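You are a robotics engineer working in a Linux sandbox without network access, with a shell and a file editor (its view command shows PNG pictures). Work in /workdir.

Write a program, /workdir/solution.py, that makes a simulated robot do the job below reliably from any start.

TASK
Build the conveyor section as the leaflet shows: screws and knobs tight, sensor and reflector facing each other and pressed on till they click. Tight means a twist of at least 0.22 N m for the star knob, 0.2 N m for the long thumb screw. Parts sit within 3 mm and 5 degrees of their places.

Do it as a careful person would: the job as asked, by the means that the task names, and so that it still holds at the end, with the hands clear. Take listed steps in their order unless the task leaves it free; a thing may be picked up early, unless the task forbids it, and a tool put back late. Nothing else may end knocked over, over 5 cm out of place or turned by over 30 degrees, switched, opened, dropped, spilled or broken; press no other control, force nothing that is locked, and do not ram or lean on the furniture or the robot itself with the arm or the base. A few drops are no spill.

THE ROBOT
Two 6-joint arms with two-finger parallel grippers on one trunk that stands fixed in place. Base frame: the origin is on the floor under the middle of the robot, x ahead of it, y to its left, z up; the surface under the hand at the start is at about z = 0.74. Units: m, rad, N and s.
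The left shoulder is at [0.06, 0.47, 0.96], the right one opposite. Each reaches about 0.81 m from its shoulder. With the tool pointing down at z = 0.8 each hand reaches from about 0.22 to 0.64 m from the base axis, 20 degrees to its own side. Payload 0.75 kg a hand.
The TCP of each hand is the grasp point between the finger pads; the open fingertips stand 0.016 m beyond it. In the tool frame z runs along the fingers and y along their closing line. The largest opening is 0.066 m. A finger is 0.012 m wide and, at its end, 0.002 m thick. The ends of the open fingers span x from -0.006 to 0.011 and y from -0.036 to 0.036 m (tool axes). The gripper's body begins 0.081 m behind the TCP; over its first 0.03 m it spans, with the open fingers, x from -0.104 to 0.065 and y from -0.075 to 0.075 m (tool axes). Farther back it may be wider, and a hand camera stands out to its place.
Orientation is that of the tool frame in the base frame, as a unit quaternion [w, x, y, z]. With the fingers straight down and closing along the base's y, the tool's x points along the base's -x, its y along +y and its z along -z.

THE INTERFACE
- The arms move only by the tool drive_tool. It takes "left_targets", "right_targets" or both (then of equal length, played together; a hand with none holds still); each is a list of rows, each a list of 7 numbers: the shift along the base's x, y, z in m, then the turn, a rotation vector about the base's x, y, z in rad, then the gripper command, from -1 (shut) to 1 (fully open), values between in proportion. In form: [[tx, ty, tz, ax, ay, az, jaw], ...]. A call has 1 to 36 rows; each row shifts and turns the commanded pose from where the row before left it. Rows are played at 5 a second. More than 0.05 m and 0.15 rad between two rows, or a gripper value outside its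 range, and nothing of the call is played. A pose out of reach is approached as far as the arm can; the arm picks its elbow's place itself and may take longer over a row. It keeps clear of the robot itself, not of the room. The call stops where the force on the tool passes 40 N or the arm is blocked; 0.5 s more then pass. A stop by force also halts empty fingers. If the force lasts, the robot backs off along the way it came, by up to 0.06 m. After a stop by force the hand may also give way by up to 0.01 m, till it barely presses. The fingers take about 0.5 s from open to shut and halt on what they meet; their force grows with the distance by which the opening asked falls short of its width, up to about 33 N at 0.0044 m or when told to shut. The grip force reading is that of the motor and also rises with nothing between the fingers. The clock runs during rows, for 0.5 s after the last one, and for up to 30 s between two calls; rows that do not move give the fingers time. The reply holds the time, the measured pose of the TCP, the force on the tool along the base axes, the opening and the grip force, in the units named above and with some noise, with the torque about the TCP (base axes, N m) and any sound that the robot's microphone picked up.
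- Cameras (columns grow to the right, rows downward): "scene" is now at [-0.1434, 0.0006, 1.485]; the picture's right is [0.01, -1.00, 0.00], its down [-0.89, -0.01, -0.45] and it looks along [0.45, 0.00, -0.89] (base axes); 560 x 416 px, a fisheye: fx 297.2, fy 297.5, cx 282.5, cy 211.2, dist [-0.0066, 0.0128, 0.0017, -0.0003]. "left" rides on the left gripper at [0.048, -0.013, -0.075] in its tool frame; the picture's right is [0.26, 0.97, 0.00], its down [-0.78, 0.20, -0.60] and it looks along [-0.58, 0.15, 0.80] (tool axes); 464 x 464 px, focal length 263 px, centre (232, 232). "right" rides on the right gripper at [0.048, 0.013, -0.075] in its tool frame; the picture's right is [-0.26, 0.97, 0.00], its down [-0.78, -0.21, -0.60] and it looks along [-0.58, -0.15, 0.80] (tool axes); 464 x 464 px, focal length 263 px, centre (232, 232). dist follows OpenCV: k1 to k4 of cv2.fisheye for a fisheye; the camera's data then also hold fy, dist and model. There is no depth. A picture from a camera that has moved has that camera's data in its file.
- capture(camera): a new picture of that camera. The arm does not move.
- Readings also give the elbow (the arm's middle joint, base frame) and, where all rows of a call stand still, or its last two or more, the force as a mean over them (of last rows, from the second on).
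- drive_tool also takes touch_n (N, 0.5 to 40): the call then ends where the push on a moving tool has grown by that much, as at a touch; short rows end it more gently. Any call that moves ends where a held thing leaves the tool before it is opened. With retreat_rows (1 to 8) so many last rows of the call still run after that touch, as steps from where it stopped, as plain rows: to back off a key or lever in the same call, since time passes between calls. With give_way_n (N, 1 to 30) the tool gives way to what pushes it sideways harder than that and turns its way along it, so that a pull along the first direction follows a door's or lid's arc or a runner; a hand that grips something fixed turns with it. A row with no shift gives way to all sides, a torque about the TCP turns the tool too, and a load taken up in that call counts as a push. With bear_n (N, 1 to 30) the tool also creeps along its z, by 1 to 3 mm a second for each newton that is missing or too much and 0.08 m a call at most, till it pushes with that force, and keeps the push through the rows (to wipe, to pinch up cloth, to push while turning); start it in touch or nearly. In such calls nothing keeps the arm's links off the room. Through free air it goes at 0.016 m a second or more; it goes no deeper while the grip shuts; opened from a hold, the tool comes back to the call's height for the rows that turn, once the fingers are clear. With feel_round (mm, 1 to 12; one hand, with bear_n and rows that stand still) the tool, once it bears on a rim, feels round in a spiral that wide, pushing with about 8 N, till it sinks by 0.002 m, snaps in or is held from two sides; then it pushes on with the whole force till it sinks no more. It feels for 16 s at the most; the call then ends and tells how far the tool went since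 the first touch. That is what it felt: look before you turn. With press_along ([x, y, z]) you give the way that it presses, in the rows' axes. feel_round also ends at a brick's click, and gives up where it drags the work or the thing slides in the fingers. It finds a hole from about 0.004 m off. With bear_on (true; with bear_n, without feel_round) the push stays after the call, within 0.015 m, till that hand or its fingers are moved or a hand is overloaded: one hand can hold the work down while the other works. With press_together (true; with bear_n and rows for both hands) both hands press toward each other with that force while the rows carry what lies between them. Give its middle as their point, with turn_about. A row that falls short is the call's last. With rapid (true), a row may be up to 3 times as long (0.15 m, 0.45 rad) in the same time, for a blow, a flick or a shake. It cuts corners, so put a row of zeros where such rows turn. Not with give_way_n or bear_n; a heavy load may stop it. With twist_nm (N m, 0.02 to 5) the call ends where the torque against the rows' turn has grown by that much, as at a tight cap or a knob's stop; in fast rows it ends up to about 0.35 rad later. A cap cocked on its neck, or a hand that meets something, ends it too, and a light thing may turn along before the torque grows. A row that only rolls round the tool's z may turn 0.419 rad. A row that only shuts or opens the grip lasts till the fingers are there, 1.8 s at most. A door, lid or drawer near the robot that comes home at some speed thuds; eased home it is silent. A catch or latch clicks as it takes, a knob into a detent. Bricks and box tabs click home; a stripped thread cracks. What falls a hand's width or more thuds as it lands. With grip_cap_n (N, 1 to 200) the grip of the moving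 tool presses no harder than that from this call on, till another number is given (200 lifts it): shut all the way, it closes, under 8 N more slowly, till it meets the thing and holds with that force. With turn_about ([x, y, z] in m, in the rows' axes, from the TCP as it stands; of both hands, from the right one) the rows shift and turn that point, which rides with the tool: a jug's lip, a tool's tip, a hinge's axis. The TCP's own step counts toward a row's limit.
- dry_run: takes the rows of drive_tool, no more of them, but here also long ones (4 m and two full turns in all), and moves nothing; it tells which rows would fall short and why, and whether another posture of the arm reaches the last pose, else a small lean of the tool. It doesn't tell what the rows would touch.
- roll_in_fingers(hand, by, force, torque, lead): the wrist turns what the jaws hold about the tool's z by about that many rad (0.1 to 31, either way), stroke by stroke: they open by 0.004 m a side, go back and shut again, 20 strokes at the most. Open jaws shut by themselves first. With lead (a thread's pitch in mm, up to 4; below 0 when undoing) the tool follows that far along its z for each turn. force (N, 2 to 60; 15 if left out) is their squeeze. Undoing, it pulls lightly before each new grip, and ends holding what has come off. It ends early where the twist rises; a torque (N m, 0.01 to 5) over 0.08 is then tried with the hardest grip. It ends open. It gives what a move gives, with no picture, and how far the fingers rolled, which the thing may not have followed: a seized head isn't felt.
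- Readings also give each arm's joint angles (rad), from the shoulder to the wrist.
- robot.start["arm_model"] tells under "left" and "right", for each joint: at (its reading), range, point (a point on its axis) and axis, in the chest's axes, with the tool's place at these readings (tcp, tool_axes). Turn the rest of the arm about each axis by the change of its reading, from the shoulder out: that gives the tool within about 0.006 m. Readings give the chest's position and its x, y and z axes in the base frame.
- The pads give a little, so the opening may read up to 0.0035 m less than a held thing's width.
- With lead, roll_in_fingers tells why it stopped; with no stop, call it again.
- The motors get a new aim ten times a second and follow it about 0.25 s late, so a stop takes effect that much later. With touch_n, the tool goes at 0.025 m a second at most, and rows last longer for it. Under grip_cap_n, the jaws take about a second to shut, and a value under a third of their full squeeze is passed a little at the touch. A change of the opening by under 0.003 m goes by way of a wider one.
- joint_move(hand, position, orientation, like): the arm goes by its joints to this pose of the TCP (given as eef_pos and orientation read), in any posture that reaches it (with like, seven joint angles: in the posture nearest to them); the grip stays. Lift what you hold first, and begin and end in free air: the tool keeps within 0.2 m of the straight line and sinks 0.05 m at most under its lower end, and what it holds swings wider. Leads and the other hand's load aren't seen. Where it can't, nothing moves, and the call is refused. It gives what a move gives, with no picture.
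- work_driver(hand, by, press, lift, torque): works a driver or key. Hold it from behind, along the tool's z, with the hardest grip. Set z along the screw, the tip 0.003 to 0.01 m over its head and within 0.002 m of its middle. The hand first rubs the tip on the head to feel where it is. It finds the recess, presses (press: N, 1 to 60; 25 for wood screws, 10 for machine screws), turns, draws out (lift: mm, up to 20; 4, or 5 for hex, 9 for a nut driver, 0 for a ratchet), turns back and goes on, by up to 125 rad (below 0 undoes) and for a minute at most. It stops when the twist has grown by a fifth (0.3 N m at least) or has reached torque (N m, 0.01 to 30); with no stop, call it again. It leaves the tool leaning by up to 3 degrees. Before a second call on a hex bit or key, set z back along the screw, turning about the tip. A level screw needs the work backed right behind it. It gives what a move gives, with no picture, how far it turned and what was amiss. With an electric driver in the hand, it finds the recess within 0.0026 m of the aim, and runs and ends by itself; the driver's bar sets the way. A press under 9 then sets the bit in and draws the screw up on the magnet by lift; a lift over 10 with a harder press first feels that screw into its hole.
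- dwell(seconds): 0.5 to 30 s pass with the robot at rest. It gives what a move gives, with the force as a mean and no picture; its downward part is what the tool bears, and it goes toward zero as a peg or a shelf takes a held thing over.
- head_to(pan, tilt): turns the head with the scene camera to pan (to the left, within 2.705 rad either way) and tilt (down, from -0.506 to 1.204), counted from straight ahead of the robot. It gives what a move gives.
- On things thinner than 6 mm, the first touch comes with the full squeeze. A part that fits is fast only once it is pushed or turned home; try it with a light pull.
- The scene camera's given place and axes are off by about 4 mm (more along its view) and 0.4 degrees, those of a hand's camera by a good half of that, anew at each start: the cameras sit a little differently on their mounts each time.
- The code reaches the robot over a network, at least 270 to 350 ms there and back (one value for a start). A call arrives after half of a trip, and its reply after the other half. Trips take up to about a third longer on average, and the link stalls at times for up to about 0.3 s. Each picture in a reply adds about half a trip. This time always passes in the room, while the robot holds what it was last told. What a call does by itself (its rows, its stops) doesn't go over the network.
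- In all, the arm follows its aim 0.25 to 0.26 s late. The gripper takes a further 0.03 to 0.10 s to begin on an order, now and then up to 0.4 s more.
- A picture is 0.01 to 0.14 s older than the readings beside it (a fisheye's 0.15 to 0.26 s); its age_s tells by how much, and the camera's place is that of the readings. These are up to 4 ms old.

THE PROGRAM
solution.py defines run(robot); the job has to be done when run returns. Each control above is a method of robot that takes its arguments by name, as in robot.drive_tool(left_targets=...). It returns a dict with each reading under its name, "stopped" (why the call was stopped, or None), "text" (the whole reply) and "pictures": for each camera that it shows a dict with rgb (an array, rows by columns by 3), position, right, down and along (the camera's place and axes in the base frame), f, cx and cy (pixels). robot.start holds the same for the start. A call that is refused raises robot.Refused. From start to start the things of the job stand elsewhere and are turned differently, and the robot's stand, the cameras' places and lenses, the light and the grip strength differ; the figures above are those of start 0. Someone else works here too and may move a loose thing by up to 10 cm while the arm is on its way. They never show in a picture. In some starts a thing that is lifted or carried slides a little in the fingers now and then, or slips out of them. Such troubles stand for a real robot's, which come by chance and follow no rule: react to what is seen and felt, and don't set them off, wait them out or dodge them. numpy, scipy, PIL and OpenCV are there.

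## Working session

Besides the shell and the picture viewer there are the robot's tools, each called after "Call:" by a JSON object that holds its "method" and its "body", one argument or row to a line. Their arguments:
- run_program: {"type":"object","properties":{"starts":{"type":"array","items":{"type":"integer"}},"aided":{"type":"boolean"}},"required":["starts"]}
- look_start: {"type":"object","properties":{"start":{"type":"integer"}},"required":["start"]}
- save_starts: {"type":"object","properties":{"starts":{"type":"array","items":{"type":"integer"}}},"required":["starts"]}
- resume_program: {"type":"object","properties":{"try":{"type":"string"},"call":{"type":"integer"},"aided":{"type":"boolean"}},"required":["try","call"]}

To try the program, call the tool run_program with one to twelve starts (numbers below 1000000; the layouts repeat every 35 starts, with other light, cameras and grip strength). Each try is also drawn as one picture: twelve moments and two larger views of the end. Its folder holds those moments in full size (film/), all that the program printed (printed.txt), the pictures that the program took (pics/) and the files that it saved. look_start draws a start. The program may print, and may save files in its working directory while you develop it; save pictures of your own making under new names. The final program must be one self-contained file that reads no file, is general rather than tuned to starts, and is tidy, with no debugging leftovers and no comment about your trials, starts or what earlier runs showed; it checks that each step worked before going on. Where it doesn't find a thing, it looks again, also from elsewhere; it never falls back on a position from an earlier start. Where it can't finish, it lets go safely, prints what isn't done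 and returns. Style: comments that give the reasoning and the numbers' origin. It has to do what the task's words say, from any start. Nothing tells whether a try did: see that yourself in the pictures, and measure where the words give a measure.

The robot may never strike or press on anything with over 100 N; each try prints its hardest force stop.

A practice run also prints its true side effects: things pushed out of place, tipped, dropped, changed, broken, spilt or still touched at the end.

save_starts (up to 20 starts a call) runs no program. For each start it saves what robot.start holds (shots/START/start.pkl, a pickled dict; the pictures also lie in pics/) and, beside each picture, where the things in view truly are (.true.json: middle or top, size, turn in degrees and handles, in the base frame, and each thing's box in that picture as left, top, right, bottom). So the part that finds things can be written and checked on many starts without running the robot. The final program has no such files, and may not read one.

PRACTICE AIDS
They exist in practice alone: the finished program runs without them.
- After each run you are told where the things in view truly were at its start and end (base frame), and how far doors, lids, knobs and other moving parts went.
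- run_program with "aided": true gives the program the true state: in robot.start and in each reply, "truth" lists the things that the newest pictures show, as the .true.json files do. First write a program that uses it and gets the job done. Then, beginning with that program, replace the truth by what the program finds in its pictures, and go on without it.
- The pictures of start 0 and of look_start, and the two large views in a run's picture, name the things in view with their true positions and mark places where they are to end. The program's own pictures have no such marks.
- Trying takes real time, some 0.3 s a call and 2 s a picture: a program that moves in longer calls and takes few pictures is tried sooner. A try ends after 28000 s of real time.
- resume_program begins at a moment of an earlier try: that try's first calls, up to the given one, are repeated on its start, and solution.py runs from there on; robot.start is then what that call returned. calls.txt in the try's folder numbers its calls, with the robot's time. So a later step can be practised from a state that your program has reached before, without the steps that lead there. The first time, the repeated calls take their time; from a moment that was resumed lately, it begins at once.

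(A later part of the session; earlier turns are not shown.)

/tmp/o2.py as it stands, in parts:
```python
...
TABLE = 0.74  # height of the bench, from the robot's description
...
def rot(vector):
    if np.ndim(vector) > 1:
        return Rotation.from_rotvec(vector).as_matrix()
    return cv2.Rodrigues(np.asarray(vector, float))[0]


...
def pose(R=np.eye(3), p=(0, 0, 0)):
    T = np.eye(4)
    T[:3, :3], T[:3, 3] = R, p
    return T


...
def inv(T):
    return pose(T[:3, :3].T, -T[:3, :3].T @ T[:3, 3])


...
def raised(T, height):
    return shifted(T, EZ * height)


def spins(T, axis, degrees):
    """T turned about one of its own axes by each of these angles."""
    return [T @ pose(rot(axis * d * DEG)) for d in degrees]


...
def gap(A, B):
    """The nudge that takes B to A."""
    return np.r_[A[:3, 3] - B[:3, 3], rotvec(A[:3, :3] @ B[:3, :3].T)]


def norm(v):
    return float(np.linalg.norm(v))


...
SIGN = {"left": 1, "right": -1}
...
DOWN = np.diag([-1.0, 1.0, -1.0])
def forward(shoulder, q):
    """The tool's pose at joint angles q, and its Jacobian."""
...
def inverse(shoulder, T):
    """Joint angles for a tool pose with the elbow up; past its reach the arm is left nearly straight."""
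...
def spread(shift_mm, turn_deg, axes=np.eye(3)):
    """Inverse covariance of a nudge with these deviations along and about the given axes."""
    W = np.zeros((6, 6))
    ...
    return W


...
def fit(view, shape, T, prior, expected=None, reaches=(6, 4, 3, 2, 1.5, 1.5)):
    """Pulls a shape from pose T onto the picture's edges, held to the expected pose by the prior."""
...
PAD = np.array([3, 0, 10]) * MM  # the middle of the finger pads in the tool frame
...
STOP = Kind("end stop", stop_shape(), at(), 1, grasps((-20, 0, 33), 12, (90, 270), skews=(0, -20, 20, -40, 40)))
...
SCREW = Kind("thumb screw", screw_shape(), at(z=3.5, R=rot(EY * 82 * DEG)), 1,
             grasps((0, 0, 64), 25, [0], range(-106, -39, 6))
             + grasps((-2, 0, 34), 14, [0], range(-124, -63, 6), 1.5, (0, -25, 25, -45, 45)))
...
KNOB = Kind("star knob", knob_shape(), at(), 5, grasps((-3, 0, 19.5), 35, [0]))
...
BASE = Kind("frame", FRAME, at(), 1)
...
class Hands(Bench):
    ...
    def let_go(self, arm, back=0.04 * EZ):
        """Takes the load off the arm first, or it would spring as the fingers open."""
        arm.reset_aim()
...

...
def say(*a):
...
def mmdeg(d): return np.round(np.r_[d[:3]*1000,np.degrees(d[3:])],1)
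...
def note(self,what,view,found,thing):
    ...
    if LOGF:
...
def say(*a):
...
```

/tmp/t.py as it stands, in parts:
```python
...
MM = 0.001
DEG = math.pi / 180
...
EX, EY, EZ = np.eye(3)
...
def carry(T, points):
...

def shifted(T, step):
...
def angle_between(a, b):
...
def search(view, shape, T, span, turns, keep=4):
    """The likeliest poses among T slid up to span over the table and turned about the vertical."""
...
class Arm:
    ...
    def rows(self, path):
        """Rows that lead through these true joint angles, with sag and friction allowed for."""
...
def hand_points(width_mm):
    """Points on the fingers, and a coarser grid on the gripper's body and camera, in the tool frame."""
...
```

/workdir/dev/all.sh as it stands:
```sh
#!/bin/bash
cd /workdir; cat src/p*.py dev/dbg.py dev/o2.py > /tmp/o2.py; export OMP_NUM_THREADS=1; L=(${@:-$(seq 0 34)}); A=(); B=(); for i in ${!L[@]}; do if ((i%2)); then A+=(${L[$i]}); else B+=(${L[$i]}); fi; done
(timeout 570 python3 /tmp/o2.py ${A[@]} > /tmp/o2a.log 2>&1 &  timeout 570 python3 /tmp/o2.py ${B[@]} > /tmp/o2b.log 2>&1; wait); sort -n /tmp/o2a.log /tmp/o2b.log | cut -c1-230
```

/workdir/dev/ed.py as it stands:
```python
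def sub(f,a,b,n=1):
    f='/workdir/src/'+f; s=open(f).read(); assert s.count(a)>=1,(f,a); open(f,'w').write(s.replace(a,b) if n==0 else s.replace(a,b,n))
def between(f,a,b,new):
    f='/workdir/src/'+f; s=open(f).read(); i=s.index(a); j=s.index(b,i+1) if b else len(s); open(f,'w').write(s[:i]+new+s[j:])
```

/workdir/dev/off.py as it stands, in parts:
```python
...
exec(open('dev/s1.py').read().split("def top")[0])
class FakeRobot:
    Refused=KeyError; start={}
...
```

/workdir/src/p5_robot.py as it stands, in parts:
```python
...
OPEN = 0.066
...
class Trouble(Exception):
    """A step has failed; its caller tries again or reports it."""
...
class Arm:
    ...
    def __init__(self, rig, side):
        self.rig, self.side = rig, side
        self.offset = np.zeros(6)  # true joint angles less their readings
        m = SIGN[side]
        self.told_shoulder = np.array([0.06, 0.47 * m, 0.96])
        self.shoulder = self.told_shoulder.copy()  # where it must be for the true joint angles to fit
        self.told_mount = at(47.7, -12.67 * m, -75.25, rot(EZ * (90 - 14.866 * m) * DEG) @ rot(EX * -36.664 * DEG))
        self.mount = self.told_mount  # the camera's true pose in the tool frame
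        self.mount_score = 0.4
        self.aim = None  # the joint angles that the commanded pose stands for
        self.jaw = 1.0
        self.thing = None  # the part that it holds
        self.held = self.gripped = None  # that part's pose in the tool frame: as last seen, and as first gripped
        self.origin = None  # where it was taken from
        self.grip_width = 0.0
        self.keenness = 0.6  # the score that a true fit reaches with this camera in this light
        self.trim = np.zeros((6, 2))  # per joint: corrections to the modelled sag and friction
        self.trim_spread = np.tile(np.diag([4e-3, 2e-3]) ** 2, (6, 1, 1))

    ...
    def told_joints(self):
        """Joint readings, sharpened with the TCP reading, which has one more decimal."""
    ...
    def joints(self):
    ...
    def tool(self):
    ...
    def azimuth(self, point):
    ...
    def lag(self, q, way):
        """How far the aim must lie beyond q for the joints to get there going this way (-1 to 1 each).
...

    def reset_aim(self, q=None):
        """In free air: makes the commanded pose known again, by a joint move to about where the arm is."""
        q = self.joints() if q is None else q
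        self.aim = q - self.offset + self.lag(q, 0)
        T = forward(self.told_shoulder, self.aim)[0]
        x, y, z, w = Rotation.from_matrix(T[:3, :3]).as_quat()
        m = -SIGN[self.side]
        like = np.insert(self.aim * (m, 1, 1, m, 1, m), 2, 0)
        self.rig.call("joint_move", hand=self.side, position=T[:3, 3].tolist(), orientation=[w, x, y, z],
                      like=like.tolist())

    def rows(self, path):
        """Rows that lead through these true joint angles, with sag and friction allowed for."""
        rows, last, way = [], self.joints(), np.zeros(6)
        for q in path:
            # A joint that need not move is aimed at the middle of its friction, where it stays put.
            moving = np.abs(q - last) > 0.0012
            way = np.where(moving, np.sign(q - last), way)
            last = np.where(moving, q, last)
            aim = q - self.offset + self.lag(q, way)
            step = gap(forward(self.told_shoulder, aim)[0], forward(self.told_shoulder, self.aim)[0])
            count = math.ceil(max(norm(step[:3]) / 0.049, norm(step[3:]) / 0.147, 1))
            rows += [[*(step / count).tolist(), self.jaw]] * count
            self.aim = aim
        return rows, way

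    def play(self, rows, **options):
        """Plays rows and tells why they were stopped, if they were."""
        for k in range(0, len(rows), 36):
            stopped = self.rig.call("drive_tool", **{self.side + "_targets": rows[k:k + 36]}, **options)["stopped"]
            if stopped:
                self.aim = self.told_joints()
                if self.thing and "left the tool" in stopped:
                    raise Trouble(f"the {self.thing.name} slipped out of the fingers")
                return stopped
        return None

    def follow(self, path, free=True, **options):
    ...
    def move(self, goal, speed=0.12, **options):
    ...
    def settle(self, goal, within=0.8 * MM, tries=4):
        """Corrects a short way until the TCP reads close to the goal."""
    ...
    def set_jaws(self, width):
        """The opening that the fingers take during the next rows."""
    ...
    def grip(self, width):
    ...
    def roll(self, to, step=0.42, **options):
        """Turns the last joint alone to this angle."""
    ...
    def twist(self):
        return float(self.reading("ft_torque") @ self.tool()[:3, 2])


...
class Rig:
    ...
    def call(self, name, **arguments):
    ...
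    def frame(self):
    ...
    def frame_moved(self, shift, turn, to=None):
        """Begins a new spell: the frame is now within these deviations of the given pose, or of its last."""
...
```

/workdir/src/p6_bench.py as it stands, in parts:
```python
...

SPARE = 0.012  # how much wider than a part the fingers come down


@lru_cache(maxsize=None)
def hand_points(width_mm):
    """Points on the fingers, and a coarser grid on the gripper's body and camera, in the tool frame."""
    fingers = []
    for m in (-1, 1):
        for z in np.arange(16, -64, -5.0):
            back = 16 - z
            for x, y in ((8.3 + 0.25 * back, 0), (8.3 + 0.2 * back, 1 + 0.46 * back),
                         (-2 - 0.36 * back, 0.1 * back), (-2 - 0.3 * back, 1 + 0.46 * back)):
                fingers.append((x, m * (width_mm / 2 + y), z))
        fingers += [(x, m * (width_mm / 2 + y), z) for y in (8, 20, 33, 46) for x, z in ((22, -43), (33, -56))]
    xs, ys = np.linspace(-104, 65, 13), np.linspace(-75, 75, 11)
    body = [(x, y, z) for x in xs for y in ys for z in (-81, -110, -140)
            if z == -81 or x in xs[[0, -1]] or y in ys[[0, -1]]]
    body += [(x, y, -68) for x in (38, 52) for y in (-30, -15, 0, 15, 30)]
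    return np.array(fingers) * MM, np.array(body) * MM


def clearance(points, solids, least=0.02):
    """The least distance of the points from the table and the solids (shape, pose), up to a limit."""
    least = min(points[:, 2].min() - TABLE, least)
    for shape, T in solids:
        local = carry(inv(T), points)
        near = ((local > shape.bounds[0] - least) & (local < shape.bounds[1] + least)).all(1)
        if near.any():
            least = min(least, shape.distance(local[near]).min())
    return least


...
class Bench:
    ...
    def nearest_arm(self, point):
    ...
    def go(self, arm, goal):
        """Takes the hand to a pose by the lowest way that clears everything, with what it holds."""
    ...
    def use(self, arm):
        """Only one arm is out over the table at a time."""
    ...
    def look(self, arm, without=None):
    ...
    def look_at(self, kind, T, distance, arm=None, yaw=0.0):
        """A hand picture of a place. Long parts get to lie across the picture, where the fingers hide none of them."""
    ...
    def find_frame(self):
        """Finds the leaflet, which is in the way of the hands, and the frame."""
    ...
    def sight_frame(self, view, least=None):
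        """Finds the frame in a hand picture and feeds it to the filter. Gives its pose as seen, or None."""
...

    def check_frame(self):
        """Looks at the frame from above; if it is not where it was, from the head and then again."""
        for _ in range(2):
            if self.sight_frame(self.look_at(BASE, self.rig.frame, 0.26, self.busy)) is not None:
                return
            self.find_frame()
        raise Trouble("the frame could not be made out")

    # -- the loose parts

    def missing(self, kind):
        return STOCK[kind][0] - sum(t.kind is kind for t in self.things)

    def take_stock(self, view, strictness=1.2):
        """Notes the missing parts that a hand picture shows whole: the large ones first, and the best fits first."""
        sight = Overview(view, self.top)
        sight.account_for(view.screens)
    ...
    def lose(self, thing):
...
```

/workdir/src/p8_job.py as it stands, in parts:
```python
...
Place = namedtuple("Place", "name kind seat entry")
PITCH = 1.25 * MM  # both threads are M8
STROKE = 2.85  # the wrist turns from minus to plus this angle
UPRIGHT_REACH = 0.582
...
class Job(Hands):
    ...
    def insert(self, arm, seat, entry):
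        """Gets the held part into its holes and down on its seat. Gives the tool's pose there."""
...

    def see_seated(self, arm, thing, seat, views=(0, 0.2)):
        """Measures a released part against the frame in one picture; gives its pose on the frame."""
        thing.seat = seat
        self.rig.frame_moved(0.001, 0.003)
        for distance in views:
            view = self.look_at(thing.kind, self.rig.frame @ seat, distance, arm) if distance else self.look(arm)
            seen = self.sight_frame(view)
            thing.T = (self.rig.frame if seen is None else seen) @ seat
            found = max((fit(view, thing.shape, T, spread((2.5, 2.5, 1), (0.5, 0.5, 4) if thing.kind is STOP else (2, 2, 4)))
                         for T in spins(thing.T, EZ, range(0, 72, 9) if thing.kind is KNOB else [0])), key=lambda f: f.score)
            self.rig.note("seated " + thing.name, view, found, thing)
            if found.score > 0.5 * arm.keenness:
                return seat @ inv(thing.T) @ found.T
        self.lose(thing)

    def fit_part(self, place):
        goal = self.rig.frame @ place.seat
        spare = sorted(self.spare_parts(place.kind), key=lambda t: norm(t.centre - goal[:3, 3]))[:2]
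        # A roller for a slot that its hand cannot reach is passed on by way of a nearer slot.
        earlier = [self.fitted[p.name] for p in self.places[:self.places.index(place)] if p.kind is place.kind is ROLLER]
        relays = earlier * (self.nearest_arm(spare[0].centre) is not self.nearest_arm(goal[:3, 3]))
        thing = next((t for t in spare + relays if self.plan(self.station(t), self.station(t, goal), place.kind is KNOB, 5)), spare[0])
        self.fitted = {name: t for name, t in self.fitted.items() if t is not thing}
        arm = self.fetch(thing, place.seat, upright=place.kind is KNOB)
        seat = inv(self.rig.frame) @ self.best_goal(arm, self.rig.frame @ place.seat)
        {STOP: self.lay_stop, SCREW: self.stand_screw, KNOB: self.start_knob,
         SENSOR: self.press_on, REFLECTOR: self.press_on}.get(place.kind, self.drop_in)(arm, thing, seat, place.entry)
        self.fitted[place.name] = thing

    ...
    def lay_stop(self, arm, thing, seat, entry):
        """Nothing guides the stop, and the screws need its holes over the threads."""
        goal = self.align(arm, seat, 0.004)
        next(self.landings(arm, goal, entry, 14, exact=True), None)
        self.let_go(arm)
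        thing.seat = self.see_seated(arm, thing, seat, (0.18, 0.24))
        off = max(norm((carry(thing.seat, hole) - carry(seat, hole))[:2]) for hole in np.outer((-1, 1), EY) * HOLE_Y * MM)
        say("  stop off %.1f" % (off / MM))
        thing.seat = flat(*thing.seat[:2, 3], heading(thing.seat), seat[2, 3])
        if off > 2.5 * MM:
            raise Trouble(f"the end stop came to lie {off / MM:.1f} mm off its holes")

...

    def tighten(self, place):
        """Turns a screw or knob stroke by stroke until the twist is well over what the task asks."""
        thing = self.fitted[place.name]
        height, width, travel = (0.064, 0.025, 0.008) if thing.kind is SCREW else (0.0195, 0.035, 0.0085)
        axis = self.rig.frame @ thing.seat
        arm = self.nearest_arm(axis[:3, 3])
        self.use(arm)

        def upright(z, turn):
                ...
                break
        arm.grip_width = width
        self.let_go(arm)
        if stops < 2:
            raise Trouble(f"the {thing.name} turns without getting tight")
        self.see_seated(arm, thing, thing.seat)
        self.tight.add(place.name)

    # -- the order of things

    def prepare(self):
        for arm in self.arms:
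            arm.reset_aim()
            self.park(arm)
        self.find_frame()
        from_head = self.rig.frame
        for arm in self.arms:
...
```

```bash
cd /workdir; cat > dev/b2.py <<'E'
import re
o=pickle.load(open('runs/029_start15/body.pkl','rb')); rows=[]
f,b=hand_points(33); P=np.vstack([f,b])
for side,T,step,txt in o:
    if step[2]: continue
    m=re.search(r"\(row (\d+): (.*?); short by ([\d.]+) m and ([\d.]+)",txt)
    k,why,sh,ro=(int(m[1]),m[2],float(m[3]),float(m[4])) if m else (36,'ok',0,0)
    if k<=2: print('early',txt[:150]); continue
    L=shifted(T,np.array(step)*(k-2)+(sh,0,0))
    Q=carry(L,P); d=np.hypot((Q[:,0]-0.2).clip(0),(Q[:,2]-0.82).clip(0)); j=np.argmin(d+1e-3*Q[:,0])
    sd=np.where(d>0,d,np.maximum(Q[:,0]-0.2,Q[:,2]-0.82)); j=np.argmin(sd)
    rows.append((why[:30],side,L[:3,3],angle_between(L[:3,2],-EZ)/DEG,sd[j]/MM,P[j]/MM,Q[j],ro))
for r in sorted(rows,key=lambda r:(r[0],r[4])):
    if r[0]!='ok' or r[4]<12: print(r[0][-10:],r[1][0],np.round(r[2],3),'%.0f'%r[3],'d=%.0f'%r[4],np.round(r[5]),np.round(r[6]*1000),r[7])
E
cat src/p*.py dev/dbg.py dev/b2.py > /tmp/t.py; python3 /tmp/t.py | awk 'NR%2==0 || /ok/' | cut -c1-120
```

```text
early left hand would fall short: row 1, 2, 3, 4, 5, 6, 7, 8, 9, 10, 11, 12, 13, 14, 15, 16, 17, 18, 19, 20, 21, 22, 23,
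early left hand would fall short: row 1, 2, 3, 4, 5, 6, 7, 8, 9, 10, 11, 12, 13, 14, 15, 16, 17, 18, 19, 20, 21, 22, 23,
early left hand would fall short: row 1, 30, 31, 32, 33, 34, 35, 36 (row 1: joint 5 at its end (1 is at the shoulder); s
early left hand would fall short: row 1, 2, 3, 4, 5, 6, 7, 8, 9, 10, 11, 12, 13, 14, 15, 16, 17, 18, 19, 20, 21, 22, 23,
early left hand would fall short: row 1, 2, 3, 4, 5, 6, 7, 8, 9, 10, 11, 12, 13, 14, 15, 16, 17, 18, 19, 20, 21, 22, 23,
early right hand would fall short: row 1, 2, 3, 4, 5, 6, 7, 8, 9, 10, 11, 12, 13, 14, 15, 16, 17, 18, 19, 20, 21, 22, 23
ok l [0.2  0.59 0.8 ] 74 d=-70 [ 37.  75. -81.] [127. 675. 750.] 0
ok l [0.2  0.25 0.8 ] 39 d=-17 [-18.  43. -39.] [183. 187. 803.] 0
ok r [ 0.2  -0.24  0.85] 62 d=0 [ 65. -45. -81.] [ 200. -347.  820.] 0
ok l [0.2  0.21 0.85] 48 d=6 [-104.   15.  -81.] [196. 340. 826.] 0
ok r [ 0.2  -0.2   0.85] 42 d=6 [ 8. 18. 16.] [ 188. -201.  826.] 0
ok r [ 0.2  -0.45  0.85] 31 d=7 [ -2. -18.  16.] [ 194. -438.  827.] 0
ok l [0.2  0.23 0.85] 24 d=8 [ 8. 18. 16.] [193. 239. 828.] 0
ok r [ 0.2  -0.12  0.85] 27 d=8 [ 8. 18. 16.] [ 203. -110.  827.] 0
ok l [0.2  0.1  0.85] 22 d=9 [ 8. 18. 16.] [188. 112. 829.] 0
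ok l [0.2  0.01 0.85] 16 d=10 [  8. -18.  16.] [187.  -2. 830.] 0
ok r [ 0.2  -0.15  0.85] 15 d=10 [ -2. -18.  16.] [ 192. -135.  830.] 0
ok l [0.2  0.22 0.85] 11 d=11 [ 8. 18. 16.] [185. 235. 831.] 0
ok l [0.2  0.11 0.85] 10 d=11 [ -2. -18.  16.] [190. 125. 831.] 0
he robot's r [ 0.24 -0.6   0.76] 46 d=-56 [ 65.  75. -81.] [ 143. -681.  764.] 0.0
he robot's l [0.33 0.04 0.85] 79 d=-44 [-104.  -75. -140.] [155.  69. 776.] 0.0
he robot's l [0.23 0.18 0.76] 69 d=-39 [ 65. -60. -81.] [158. 273. 781.] 0.0
he robot's l [0.33 0.02 0.8 ] 63 d=-36 [  65.  -75. -140.] [164.  32. 777.] 0.0
he robot's l [0.26 0.42 0.8 ] 55 d=-34 [ 65. -75. -81.] [163. 342. 786.] 0.0
he robot's r [ 0.25 -0.33  0.76] 42 d=-33 [  65.   75. -110.] [ 167. -217.  786.] 0.0
he robot's r [ 0.28 -0.28  0.76] 33 d=-32 [ 65. -75. -81.] [ 155. -259.  788.] 0.0
he robot's r [ 0.32 -0.27  0.76] 52 d=-30 [  65.  -75. -140.] [ 151. -251.  790.] 0.0
he robot's l [0.26 0.35 0.8 ] 77 d=-27 [-104.   75. -140.] [173. 507. 730.] 0.0
he robot's l [0.28 0.1  0.85] 78 d=-26 [ 51. -75. -81.] [173.  90. 794.] 0.0
he robot's l [0.27 0.29 0.76] 29 d=-25 [ 65.  75. -81.] [163. 229. 795.] 0.0
he robot's l [0.27 0.07 0.76] 21 d=-24 [ 65. -75. -81.] [165.  10. 796.] 0.0
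he robot's l [0.32 0.28 0.8 ] 80 d=-22 [  65.  -75. -140.] [178. 194. 751.] 0.0
he robot's r [ 0.25 -0.33  0.76] 15 d=-19 [ 33. -62. -56.] [ 178. -347.  801.] 0.0
he robot's r [ 0.26 -0.28  0.85] 71 d=-19 [  65.   75. -140.] [ 176. -136.  801.] 0.0
he robot's l [0.32 0.16 0.76] 47 d=-18 [  65.   75. -110.] [182. 209. 783.] 0.0
he robot's r [ 0.26 -0.07  0.76] 18 d=-17 [ 65. -75. -81.] [ 183. -164.  800.] 0.0
he robot's r [ 0.24 -0.46  0.8 ] 45 d=-17 [-90. -75. -81.] [ 183. -588.  793.] 0.0
he robot's r [ 0.27 -0.26  0.76] 23 d=-17 [ 65. -75. -81.] [ 159. -216.  803.] 0.0
he robot's r [ 0.21 -0.04  0.8 ] 39 d=-16 [ 33. -62. -56.] [ 174. -120.  804.] 0.0
he robot's r [ 0.26 -0.23  0.76] 20 d=-16 [ 33. -62. -56.] [ 184. -230.  797.] 0.0
he robot's l [0.24 0.42 0.76] 17 d=-16 [ 22.  62. -43.] [179. 428. 804.] 0.0
he robot's l [0.21 0.2  0.76] 3 d=-15 [-25. -23. -49.] [183. 215. 805.] 0.0
he robot's r [ 0.2  -0.29  0.8 ] 1 d=-14 [13. 16. -4.] [ 186. -278.  804.] 0.0
he robot's r [ 0.32 -0.1   0.76] 18 d=-14 [-104.   75.  -81.] [ 186. -150.  800.] 0.0
he robot's l [0.27 0.18 0.76] 14 d=-14 [ 33. -62. -56.] [186. 168. 794.] 0.0
he robot's r [ 0.28 -0.26  0.76] 51 d=-14 [-104.    0.  -81.] [ 186. -184.  806.] 0.0
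he robot's r [ 0.23 -0.18  0.76] 6 d=-13 [-23. -50. -54.] [ 187. -134.  806.] 0.0
he robot's l [0.29 0.05 0.8 ] 36 d=-13 [ 65. -75. -81.] [168.  86. 807.] 0.0
he robot's r [ 0.27 -0.2   0.8 ] 36 d=-13 [ 65.  75. -81.] [ 179. -119.  807.] 0.0
he robot's l [0.23 0.03 0.8 ] 30 d=-12 [ 22.  62. -43.] [188.  92. 807.] 0.0
he robot's r [ 0.27 -0.12  0.76] 14 d=-10 [ 65.  75. -81.] [ 158. -143.  810.] 0.0
he robot's r [ 0.28 -0.    0.76] 17 d=-10 [-76.  75. -81.] [189.  78. 810.] 0.0
he robot's r [ 0.28 -0.15  0.8 ] 33 d=-9 [ 33.  62. -56.] [ 189. -134.  811.] 0.0
he robot's r [ 0.26 -0.05  0.76] 6 d=-8 [ 33.  62. -56.] [192. -79. 804.] 0.0
he robot's r [ 0.22 -0.29  0.8 ] 24 d=-7 [ 18.  16. -24.] [ 193. -265.  812.] 0.0
he robot's r [ 0.21 -0.21  0.8 ] 19 d=-7 [ 16.  36. -24.] [ 193. -169.  811.] 0.0
he robot's r [ 0.25 -0.57  0.76] 15 d=-6 [ 52.  15. -68.] [ 191. -588.  814.] 0.0
he robot's l [0.26 0.09 0.76] 6 d=-5 [ 22. -62. -43.] [195. 119. 800.] 0.0
he robot's l [0.24 0.04 0.8 ] 31 d=-5 [-104.   45.  -81.] [186. 165. 815.] 0.0
he robot's l [0.25 0.07 0.8 ] 22 d=-4 [ 22. -62. -43.] [183.  33. 816.] 0.0
he robot's r [ 0.25 -0.26  0.8 ] 42 d=-3 [ 65. -75. -81.] [ 152. -178.  817.] 0.0
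he robot's l [0.23 0.15 0.8 ] 17 d=-3 [ 17. -38. -29.] [197. 110. 816.] 0.0
he robot's r [ 0.21 -0.21  0.85] 69 d=-2 [ 65. -75. -81.] [ 108. -142.  818.] 0.0
he robot's l [0.23 0.23 0.8 ] 35 d=-2 [ 18.  40. -34.] [198. 193. 817.] 0.0
he robot's r [ 0.28 -0.23  0.8 ] 40 d=-1 [ 52. -30. -68.] [ 197. -254.  819.] 0.0
he robot's l [0.23 0.28 0.8 ] 15 d=-0 [ 16.  36. -24.] [200. 255. 819.] 0.0
he robot's r [ 0.24 -0.16  0.8 ] 18 d=1 [-14.  36. -24.] [ 201. -139.  819.] 0.0
he robot's r [ 0.23 -0.58  0.8 ] 0 d=1 [-12. -34. -19.] [ 201. -564.  819.] 0.0
he robot's r [ 0.26 -0.31  0.8 ] 35 d=1 [ 19. -43. -39.] [ 200. -308.  821.] 0.0
he robot's r [0.24 0.01 0.8 ] 5 d=2 [-14.  36. -24.] [201.   3. 821.] 0.0
he robot's l [0.24 0.1  0.8 ] 5 d=3 [-14. -36. -24.] [200. 106. 823.] 0.0
he robot's l [0.25 0.24 0.8 ] 20 d=3 [-16. -38. -29.] [202. 237. 822.] 0.0
he robot's l [0.25 0.13 0.8 ] 11 d=3 [ 17.  38. -29.] [203. 121. 821.] 0.0
he robot's r [ 0.26 -0.32  0.8 ] 34 d=3 [ 22. -50. -43.] [ 199. -342.  823.] 0.0
he robot's r [ 0.25 -0.19  0.8 ] 15 d=4 [ 17.  38. -29.] [ 201. -186.  824.] 0.0
he robot's l [ 0.3  -0.01  0.85] 61 d=4 [-104.  -75.  -81.] [ 197. -119.  824.] 0.0
he robot's l [0.29 0.03 0.8 ] 34 d=5 [-104.  -75.  -81.] [154. -26. 825.] 0.0
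he robot's l [0.34 0.24 0.85] 53 d=6 [-104.  -75.  -81.] [206. 304. 816.] 0.0
he robot's r [0.26 0.02 0.85] 49 d=8 [ 65.  75. -81.] [137. -19. 828.] 0.0
he robot's r [ 0.21 -0.18  0.85] 20 d=9 [-2. 18. 16.] [ 198. -190.  829.] 0.0
he robot's r [0.21 0.01 0.85] 16 d=10 [ 8. 18. 16.] [201.  -1. 830.] 0.0
he robot's l [0.22 0.01 0.85] 22 d=10 [ -2. -18.  16.] [206.  14. 829.] 0.0
he robot's l [0.21 0.12 0.85] 12 d=11 [  8. -18.  16.] [194. 118. 831.] 0.0
he robot's l [0.21 0.34 0.85] 9 d=11 [  8. -18.  16.] [196. 342. 831.] 0.0
he robot's r [ 0.21 -0.29  0.85] 7 d=12 [ 8. 18. 16.] [ 197. -298.  832.] 0.0
he robot's r [ 0.21 -0.21  0.85] 27 d=12 [ 8. 16. 16.] [ 198. -215.  832.] 0.0
he robot's r [ 0.2  -0.31  0.85] 26 d=12 [  8. -16.  16.] [ 193. -324.  832.] 0.0
he robot's r [ 0.21 -0.33  0.85] 7 d=12 [  8. -18.  16.] [ 197. -324.  832.] 0.0
he robot's l [0.22 0.32 0.85] 31 d=12 [-4. 20. 11.] [206. 317. 830.] 0.0
he robot's r [ 0.21 -0.03  0.85] 7 d=12 [ 8. 18. 16.] [200. -46. 832.] 0.0
he robot's l [0.21 0.31 0.85] 35 d=12 [ 8. 16. 16.] [198. 318. 832.] 0.0
he robot's r [ 0.21 -0.21  0.85] 19 d=12 [  8. -16.  16.] [ 198. -206.  832.] 0.0
he robot's l [ 0.21 -0.    0.85] 17 d=12 [  8. -16.  16.] [196.  -6. 832.] 0.0
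he robot's l [0.2  0.33 0.85] 6 d=12 [  8. -18.  16.] [186. 318. 832.] 0.0
he robot's r [ 0.21 -0.55  0.85] 15 d=12 [ 8. 16. 16.] [ 197. -548.  832.] 0.0
he robot's l [0.21 0.34 0.85] 11 d=13 [  8. -16.  16.] [198. 343. 833.] 0.0
he robot's r [ 0.21 -0.41  0.85] 10 d=13 [  8. -16.  16.] [ 199. -400.  833.] 0.0
he robot's r [ 0.21 -0.34  0.85] 8 d=13 [ 8. 16. 16.] [ 199. -350.  833.] 0.0
he robot's l [0.21 0.56 0.85] 8 d=13 [  8. -16.  16.] [199. 570. 833.] 0.0
he robot's r [ 0.21 -0.12  0.85] 7 d=13 [  8. -16.  16.] [ 197. -118.  833.] 0.0
he robot's r [ 0.2  -0.18  0.85] 7 d=14 [-2. 16. 16.] [ 191. -190.  834.] 0.0
he robot's r [ 0.21 -0.2   0.85] 1 d=14 [  8. -16.  16.] [ 190. -204.  834.] 0.0
he robot's r [0.21 0.01 0.85] 3 d=14 [ 8. 16. 16.] [193.  11. 834.] 0.0
he robot's r [ 0.28 -0.24  0.85] 60 d=15 [ 65. -75. -81.] [ 179. -313.  835.] 0.0
he robot's l [0.21 0.3  0.85] 41 d=17 [ -2. -16.  16.] [195. 312. 837.] 0.0
he robot's l [0.23 0.23 0.85] 39 d=18 [ 12. -27.  -4.] [207. 226. 836.] 0.0
he robot's l [0.23 0.43 0.85] 49 d=21 [  8. -18.  16.] [216. 429. 833.] 0.0
```

```bash
cd /workdir; python3 - <<'E'
import re,glob
for f in sorted(glob.glob('runs/02[3-8]*/replies.txt')):
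    B=[]
    for blk in open(f).read().split('\n#'):
        blk=blk.lstrip('#'); L=blk.split('\n'); d={l.split(':')[0]:l.split(':',1)[1].strip() for l in L[1:] if ':' in l}; B.append((L[0],d,blk))
    ff=[float(d[s+'_finger_force']) for _,d,_ in B for s in ('left','right') if s+'_finger_force' in d and float(d[s+'_gripper_width'])>0.005 and float(d[s+'_finger_force'])>15]
    import numpy as np
    print(f,'grip force',np.median(ff) if ff else None)
    for k,(h,d,blk) in enumerate(B):
        if 'left the tool' in blk:
            side='left' if '(left hand)' in blk else 'right'
            for h2,d2,b2 in B[k-3:k+1]:
                print('    ',re.sub(r"'position.*","",h2)[:50],d2['t'],d2[side+'_eef_pos'],d2[side+'_gripper_width'],d2[side+'_finger_force'],d2.get('heard',''),[l[:30] for l in b2.split('\n') if l.startswith('stopped')])
            print()
E
```

```text
runs/023_start36/replies.txt grip force None
runs/023_start37/replies.txt grip force None
runs/023_start42/replies.txt grip force None
runs/023_start43/replies.txt grip force None
runs/023_start44/replies.txt grip force None
runs/023_start55/replies.txt grip force None
runs/023_start57/replies.txt grip force None
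runs/023_start59/replies.txt grip force None
runs/023_start62/replies.txt grip force None
runs/023_start66/replies.txt grip force None
runs/024_start10/replies.txt grip force 23.9
     185 drive_tool {'right_targets': 1} 438.5 [0.4786, -0.1565, 0.8419] 0.0396 0.0  []
     186 drive_tool {'right_targets': 6} 440.6 [0.4784, -0.1561, 0.7963] 0.0396 0.1  []
     187 drive_tool {'right_targets': 1} 441.8 [0.4772, -0.1563, 0.7958] 0.0218 24.0  []
     188 drive_tool {'right_targets': 27} 446.1 [0.4072, -0.2161, 0.7999] 0.0 18.9  ['stopped in row 18 (right hand)']

runs/024_start5/replies.txt grip force None
runs/025_start10/replies.txt grip force 23.9
runs/025_start2/replies.txt grip force 32.7
runs/025_start5/replies.txt grip force 26.0
runs/025_start8/replies.txt grip force 29.9
runs/026_start10/replies.txt grip force 24.0
     104 drive_tool {'right_targets': 1} 275.8 [0.3337, -0.2631, 0.7781] 0.0231 24.1  []
     105 drive_tool {'right_targets': 5} 277.6 [0.3339, -0.2628, 0.7975] 0.0231 24.5  []
     107 drive_tool {'right_targets': 21} 283.6 [0.3709, -0.4048, 0.7963] 0.0243 0.7  []
     109 drive_tool {'right_targets': 1} 285.3 [0.373, -0.4047, 0.7967] 0.0 18.5  ['stopped in row 1 (right hand):']

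     265 drive_tool {'left_targets': 6} 564.3 [0.3961, 0.2972, 0.7729] 0.04 0.0  []
     266 drive_tool {'left_targets': 1} 565.7 [0.3964, 0.2977, 0.7725] 0.0273 23.4  []
     267 drive_tool {'left_targets': 5} 567.5 [0.3967, 0.2973, 0.7918] 0.0273 24.1  []
     269 drive_tool {'left_targets': 27} 572.2 [0.4524, 0.1624, 0.8632] 0.0003 18.6  ['stopped in row 15 (left hand):']

     514 drive_tool {'left_targets': 5} 973.6 [0.5935, 0.2829, 0.7725] 0.0402 0.0  []
     515 drive_tool {'left_targets': 1} 974.9 [0.5933, 0.2829, 0.7722] 0.0272 24.0  []
     516 drive_tool {'left_targets': 5} 976.7 [0.596, 0.2827, 0.7949] 0.0002 19.3  []
     517 joint_move {'hand': 'left',  977.7 [0.5963, 0.2829, 0.7952] 0.0002 18.9  ['stopped (left hand): the held ']

runs/026_start9/replies.txt grip force 29.2
runs/027_start3/replies.txt grip force 25.0
runs/027_start4/replies.txt grip force 33.1
runs/027_start9/replies.txt grip force 29.1
runs/028_start0/replies.txt grip force 33.0
     198 drive_tool {'right_targets': 1} 427.6 [0.3182, -0.3718, 0.7625] 0.0368 0.0  []
     199 drive_tool {'right_targets': 1} 428.8 [0.3178, -0.3728, 0.763] 0.0245 32.8  []
     200 drive_tool {'right_targets': 5} 430.6 [0.3178, -0.3736, 0.7829] 0.0245 33.3  []
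     202 drive_tool {'right_targets': 33} 434.0 [0.3187, -0.3677, 0.8567] 0.0 25.4  ['stopped in row 8 (right hand):']

     454 drive_tool {'right_targets': 5} 854.5 [0.5307, -0.521, 0.7642] 0.0338 0.2  []
     455 drive_tool {'right_targets': 1} 856.1 [0.5298, -0.5207, 0.763] 0.0219 33.3  []
     456 drive_tool {'right_targets': 5} 858.0 [0.5299, -0.5202, 0.7811] 0.0219 32.8  []
     458 drive_tool {'right_targets': 23} 863.0 [0.4761, -0.2414, 0.8869] 0.0001 25.6  ['stopped in row 16 (right hand)']

runs/028_start1/replies.txt grip force 33.0
runs/028_start13/replies.txt grip force 26.0
     292 drive_tool {'right_targets': 1} 587.5 [0.4557, -0.0555, 0.8524] 0.0369 0.1  []
     293 drive_tool {'right_targets': 1} 588.7 [0.4557, -0.0554, 0.8526] 0.0223 25.9  []
     294 drive_tool {'right_targets': 1} 589.7 [0.4558, -0.0552, 0.8524] 0.0222 25.4  []
     295 drive_tool {'right_targets': 14, 'rapid': True 591.4 [0.4675, -0.0641, 0.8489] 0.0 20.2  ['stopped in row 3 (right hand):']

     301 drive_tool {'right_targets': 1} 598.5 [0.455, -0.0567, 0.8503] 0.0371 0.1  []
     302 drive_tool {'right_targets': 1} 599.7 [0.455, -0.056, 0.8511] 0.0228 25.8  []
     303 drive_tool {'right_targets': 1} 600.7 [0.4552, -0.0557, 0.8509] 0.0228 25.5  []
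     304 drive_tool {'right_targets': 12, 'rapid': Fals 603.9 [0.4649, -0.057, 0.8508] 0.0 21.3  ['stopped in row 8 (right hand):']

runs/028_start15/replies.txt grip force 27.0
runs/028_start2/replies.txt grip force 33.0
runs/028_start6/replies.txt grip force 24.1
runs/028_start9/replies.txt grip force 29.0
     385 drive_tool {'right_targets': 1} 728.9 [0.3871, -0.0303, 0.8491] 0.0242 28.9  []
     386 drive_tool {'right_targets': 1} 730.0 [0.3871, -0.0302, 0.8488] 0.0242 28.5  []
     387 drive_tool {'right_targets': 14, 'rapid': True 734.1 [0.3815, -0.0192, 0.8483] 0.0183 28.4  ['stopped in row 14 (right hand)']
     388 joint_move {'hand': 'right',  735.6 [0.3791, -0.0143, 0.8493] 0.0 19.8  ['stopped (right hand): the held']
```

```bash
cd /workdir; cp -r src old/src_ctx7; python3 - <<'E'
exec(open('dev/ed.py').read())
# deck
sub('p6_bench.py','''SPARE = 0.012  # how much wider than a part the fingers come down
''','''SPARE = 0.012  # how much wider than a part the fingers come down
DECK = np.array([0.212, 0.833])  # front and top of the deck under the arms, with the berth that dry_run shows it is given
''')
sub('p6_bench.py','''    body += [(x, y, -68) for x in (38, 52) for y in (-30, -15, 0, 15, 30)]
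''','''    body += [(x, y, -68) for x in (38, 52) for y in (-30, -15, 0, 15, 30)]
    body += [(x, y, z) for x in (-35, 35) for y in (-35, 35) for z in (-175, -215)]  # the wrist
''')
sub('p6_bench.py','''    """The least distance of the points from the table and the solids (shape, pose), up to a limit."""
    least = min(points[:, 2].min() - TABLE, least)
''','''    """The least distance of the points from the table, the deck and the solids (shape, pose), up to a limit."""
    least = min(least, points[:, 2].min() - TABLE, np.linalg.norm((points[:, ::2] - DECK).clip(0), axis=1).min())
''')
between('p5_robot.py','    def reset_aim(self','    def rows(self','''    def reset_aim(self):
        """Takes the load off the arm and makes the commanded pose known again, by a joint move to where it is."""
        q = self.joints()
        aim = q - self.offset + self.lag(q, 0)
        T = forward(self.told_shoulder, aim)[0]
        x, y, z, w = Rotation.from_matrix(T[:3, :3]).as_quat()
        m = -SIGN[self.side]
        try:
            self.rig.call("joint_move", hand=self.side, position=T[:3, 3].tolist(), orientation=[w, x, y, z],
                          like=np.insert(aim * (m, 1, 1, m, 1, m), 2, 0).tolist())
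            self.aim = aim
        except Trouble:  # close to the robot's own body only rows are allowed
            self.follow([q], free=False)

''')
sub('p5_robot.py','''        self.aim = None  # the joint angles that the commanded pose stands for
''','''        self.aim = self.told_joints()  # the joint angles that the commanded pose stands for
''')
sub('p5_robot.py','''            stopped = self.rig.call("drive_tool", **{self.side + "_targets": rows[k:k + 36]}, **options)["stopped"]
''','''            reply = self.rig.call("drive_tool", **{self.side + "_targets": rows[k:k + 36]}, **options)
            stopped = reply["stopped"] or ("out of reach" if "out of reach" in reply["text"] else None)
''')
between('p6_bench.py','    def check_frame(self','    # -- the loose parts','''    def check_frame(self):
        """Looks at the frame from above. If it is not where it was, it is sought close by, and then from the head."""
        for attempt in range(3):
            view = self.look_at(BASE, self.rig.frame, 0.26 + 0.03 * attempt, self.busy)
            if self.sight_frame(view) is not None:
                return
            self.rig.frame_moved(0.015, 0.06)
            if self.sight_frame(view) is not None:
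                return
            if attempt == 1:
                self.find_frame()
        raise Trouble("the frame could not be made out")

''')
between('p8_job.py','    def see_seated(self','    def fit_part','''    def see_seated(self, arm, thing, seat, distances=(0, 0.2, 0.25)):
        """Measures a released part against the frame in one picture; gives its pose on the frame.
        A distance of 0 is the look from where the hand is."""
        thing.seat = seat
        self.rig.frame_moved(0.001, 0.003)
        for distance in distances:
            view = self.look_at(thing.kind, self.rig.frame @ seat, distance, arm) if distance else self.look(arm)
            seen = self.sight_frame(view)
            thing.T = (self.rig.frame if seen is None else seen) @ seat
            found = max((fit(view, thing.shape, T, spread((2.5, 2.5, 1), (0.5, 0.5, 4) if thing.kind is STOP else (2, 2, 4)))
                         for T in spins(thing.T, EZ, range(0, 72, 9) if thing.kind is KNOB else [0])), key=lambda f: f.score)
            self.rig.note("seated " + thing.name, view, found, thing)
            if seen is None:
                self.check_frame()
            elif found.score > 0.5 * arm.keenness:
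                return seat @ inv(thing.T) @ found.T
        self.lose(thing)

''')
between('p8_job.py','    def tighten(self','    # -- the order of things','''    def straddle(self, arm, thing, thread):
        """Brings the open fingers round the head of a screw or knob, with the wrist turned back for a stroke."""
        def upright():
            head = carry(self.rig.frame @ thing.seat, (0, 0, thread.head))
            return pose(rot(EZ * (arm.azimuth(head) + STROKE)) @ DOWN, head + EZ * PAD[2])

        off = gap(arm.tool(), upright())[:3]
        if norm(off[:2]) < 3 * MM and abs(off[2]) < 6 * MM:
            arm.grip(thread.width + SPARE)
            arm.roll(-STROKE)
        else:
            # Slipping fingers walk off sideways, and turning back there would sweep the frame along.
            if norm(off) < 0.025:
                arm.grip_width = OPEN
                self.let_go(arm, 0.03 * EZ)
            arm.set_jaws(thread.width + SPARE)
            self.go(arm, raised(upright(), 0.03))
            seen = self.see_seated(arm, thing, thing.seat)
            thing.seat = shifted(thing.seat, (carry(seen, (0, 0, thread.head)) - carry(thing.seat, (0, 0, thread.head))) * (0.5, 0.5, 0))
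            arm.set_jaws(thread.width + SPARE)
            self.go(arm, raised(upright(), 0.03))
            arm.settle(raised(upright(), 0.03), 1.2 * MM, 2)
            if arm.move(upright(), 0.06):
                raise Trouble(f"the fingers met something on the way down to the {thing.name}")
        arm.settle(upright(), 1.5 * MM, 2)
        say("   straddle", mmdeg(gap(arm.tool(), upright()))[:3], "was", off / MM)

    def tighten(self, place):
        """Turns a screw or knob stroke by stroke until the measured twist is over what the task asks."""
        thing, thread = self.fitted[place.name], THREADS[place.kind]
        arm = self.nearest_arm((self.rig.frame @ thing.seat)[:3, 3])
        self.use(arm)
        home, stopped = place.seat[2, 3] - thread.travel, False
        for stroke in range(16):
            self.straddle(arm, thing, thread)
            reading, start = arm.grip(0), arm.joints()[5]
            if abs(reading + 0.0015 - thread.width) > 0.005:
                raise Trouble(f"the grip on the {thing.name} closed to {reading / MM:.0f} mm")
            gripped = arm.tool()
            if not stopped:
                # A stop comes a quarter of a second late, so the last turns are made slowly.
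                step = 0.42 if thing.seat[2, 3] - home > 3 * MM else 0.12
                arm.follow([inverse(arm.shoulder, raised(gripped, -0.002))], free=False)
                stopped = arm.roll(min(STROKE, start + 35.5 * step), step, twist_nm=0.16)
            say("%6.1f stroke" % self.rig.last["t"], stroke, "w %.1f" % (reading / MM), "turned %.2f" % (arm.joints()[5] - start), "%.2f" % arm.twist(), mmdeg(gap(arm.tool(), gripped))[:3], arm.reading("wrist_force"), stopped and stopped[:40], self.rig.heard.strip())
            twist = 0.0
            if stopped and norm(gap(arm.tool(), gripped)[:2]) < 3 * MM:
                twist, stopped = arm.bear_round(thread.twist + 0.08), False
            thing.seat = raised(thing.seat, -min(PITCH * (arm.joints()[5] - start) / (2 * math.pi), thing.seat[2, 3] - home))
            if twist >= thread.twist:
                break
        arm.grip_width = thread.width + 0.01
        self.let_go(arm)
        if twist < thread.twist:
            del self.fitted[place.name]
            thing.seat = pose(thing.seat[:3, :3], place.seat[:3, 3])
            raise Trouble(f"the {thing.name} turns without getting tight")
        say("  tight, left %.1f" % ((thing.seat[2, 3] - home) / MM))
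        self.tight.add(place.name)
        self.see_seated(arm, thing, thing.seat)

''')
sub('p8_job.py','''PITCH = 1.25 * MM  # both threads are M8
''','''# head: how high it is gripped. travel: from the thread's first turn till it is home. twist: what the task asks.
Thread = namedtuple("Thread", "head width travel twist")
THREADS = {SCREW: Thread(0.064, 0.025, 0.0076, 0.2), KNOB: Thread(0.0195, 0.035, 0.0085, 0.22)}
PITCH = 1.25 * MM  # both threads are M8
''')
sub('p5_robot.py','''        return float(self.reading("ft_torque") @ self.tool()[:3, 2])
''','''        """The torque against a forward roll, less the wrist's own friction (it reads 0.07 N m when turning freely)."""
        return float(-self.reading("ft_torque") @ self.tool()[:3, 2]) - 0.07

    def bear_round(self, wanted):
        """Rolls on in small steps, until the wanted twist is borne or the grip slides. Gives the highest twist."""
        self.reset_aim()
        start, highest = self.joints()[5], 0.0
        for k in range(1, 9):
            self.roll(start + 0.03 * k, 0.12)
            highest = max(highest, self.twist())
            say("     bear %.3f %.2f" % (self.joints()[5] - start, self.twist()))
            if highest >= wanted:
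                break
        return highest
''')
sub('p8_job.py','''(0.18, 0.24))''','''(0.18, 0.24, 0.21))''')
E
sed -i 's/^class FakeRobot:/Arm.told_joints=lambda s: np.zeros(6)\nclass FakeRobot:/' dev/off.py; dev/all.sh
```

```text
0 carries 21 t 21 lead 45 right | shifts: rail knob rail screw | hard: screw 3.80/-52 
1 carries 19 t 11 lead 54 left | shifts: rail rail screw knob | hard: screw 4.27/-58 screw 3.80/-58 
2 carries 21 t 14 lead 40 left | shifts: rail rail screw* knob knob reflector | hard:  
3 carries 20 t 14 lead 40 left | shifts: rail rail screw knob knob | hard: screw 4.87/-58 reflector 3.74/42 
4 carries 11 t 21 lead 46 left | shifts: rail | hard: screw 4.70/-58 screw 5.30/-76 ["('fitting the near rail', Trouble('neither hand can bring the guide rail to its place'))"]
5 carries 18 t 39 lead 41 right | shifts: screw rail reflector screw | hard: screw 4.54/-64 ["('fitting the near rail', Trouble('neither hand can bring the guide rail to its place'))"]
6 carries 21 t 14 lead 52 left | shifts: rail screw rail screw knob knob | hard: roller 5.82/24 screw 3.67/-58 
7 carries 3 t 8 lead 48 right | shifts: rail knob rail | hard:  ["('bringing the frame near', Trouble('no place was found to put the thumb screw out of the way'))"]
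8 carries 9 t 12 lead 55 left | shifts: rail screw reflector rail | hard:  ["('fitting the roller 6', Trouble('neither hand can bring the roller to its place'))"]
9 carries 11 t 20 lead 53 left | shifts: rail | hard: screw 3.69/-52 ["('fitting the near rail', Trouble('neither hand can bring the guide rail to its place'))"]
10 carries 26 t 26 lead 42 right | shifts: rail sensor rail knob stop screw knob | hard: screw 3.70/-52 
11 carries 20 t 14 lead 45 left | shifts: rail rail screw knob knob | hard: screw 3.68/-46 screw 3.61/-46 
12 carries 16 t 14 lead 40 left | shifts: rail rail stop knob | hard:  ["('fitting the near star knob', Trouble('neither hand can bring the star knob to its place'))"]
13 carries 20 t 11 lead 53 left | shifts: rail rail knob knob reflector | hard: reflector 4.97/-36 
14 carries 21 t 15 lead 40 left | shifts: rail rail screw knob knob reflector | hard:  
15 carries 18 t 11 lead 47 left | shifts: rail rail knob | hard: screw 5.15/-64 screw 5.05/-58 
16 carries 23 t 25 lead 47 right | shifts: screw rail rail screw knob | hard: screw 4.25/-58 
17 carries 19 t 11 lead 51 left | shifts: rail roller knob knob | hard: screw 3.59/-58 
18 carries 22 t 16 lead 45 left | shifts: rail rail roller* screw knob knob reflector | hard:  
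19 carries 21 t 13 lead 50 left | shifts: rail rail screw screw knob knob | hard: screw 4.18/-46 
20 carries 25 t 24 lead 45 right | shifts: knob rail rail stop screw knob knob | hard: screw 5.82/-76 screw 5.52/-64 
21 carries 19 t 11 lead 52 left | shifts: rail rail knob knob | hard: roller 5.67/24 screw 4.06/-58 
22 carries 20 t 19 lead 43 left | shifts: rail rail screw knob knob | hard: screw 4.57/-58 
23 carries 20 t 13 lead 45 left | shifts: rail rail knob knob reflector | hard:  
24 carries 7 t 13 lead 45 left | shifts: rail rail | hard:  ["('fitting the roller 6', Trouble('neither hand can bring the roller to its place'))"]
25 carries 25 t 30 lead 43 right | shifts: rail reflector knob rail screw screw | hard:  
26 carries 21 t 15 lead 53 left | shifts: rail knob rail screw knob* reflector | hard: screw 4.43/-64 reflector 4.65/30 
27 carries 20 t 12 lead 40 left | shifts: rail knob rail knob reflector | hard:  
28 carries 20 t 17 lead 40 left | shifts: rail stop knob knob reflector | hard: screw 4.94/-70 screw 4.05/-58 sensor 4.97/-30 
29 carries 20 t 10 lead 50 left | shifts: rail rail roller knob knob | hard: screw 4.26/-52 
30 carries 19 t 12 lead 52 left | shifts: rail rail knob knob | hard: screw 4.92/-64 
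31 carries 20 t 15 lead 46 left | shifts: rail knob reflector screw knob | hard: stop 5.03/-18 
32 carries 21 t 14 lead 40 left | shifts: rail rail roller* stop knob knob | hard: stop 3.93/-30 screw 5.43/-70 
33 carries 12 t 32 lead 51 left | shifts: rail screw | hard:  ["('fitting the near rail', Trouble('neither hand can bring the guide rail to its place'))"]
34 carries 19 t 12 lead 56 left | shifts: rail screw knob knob | hard: screw 3.97/-52 screw 4.25/-52 
```

```bash
cd /workdir; python3 dev/mont.py 2 0.62 0 /tmp/lay{04,05,09,33,07,08,24,12}.png
```

```text
(no output)
```

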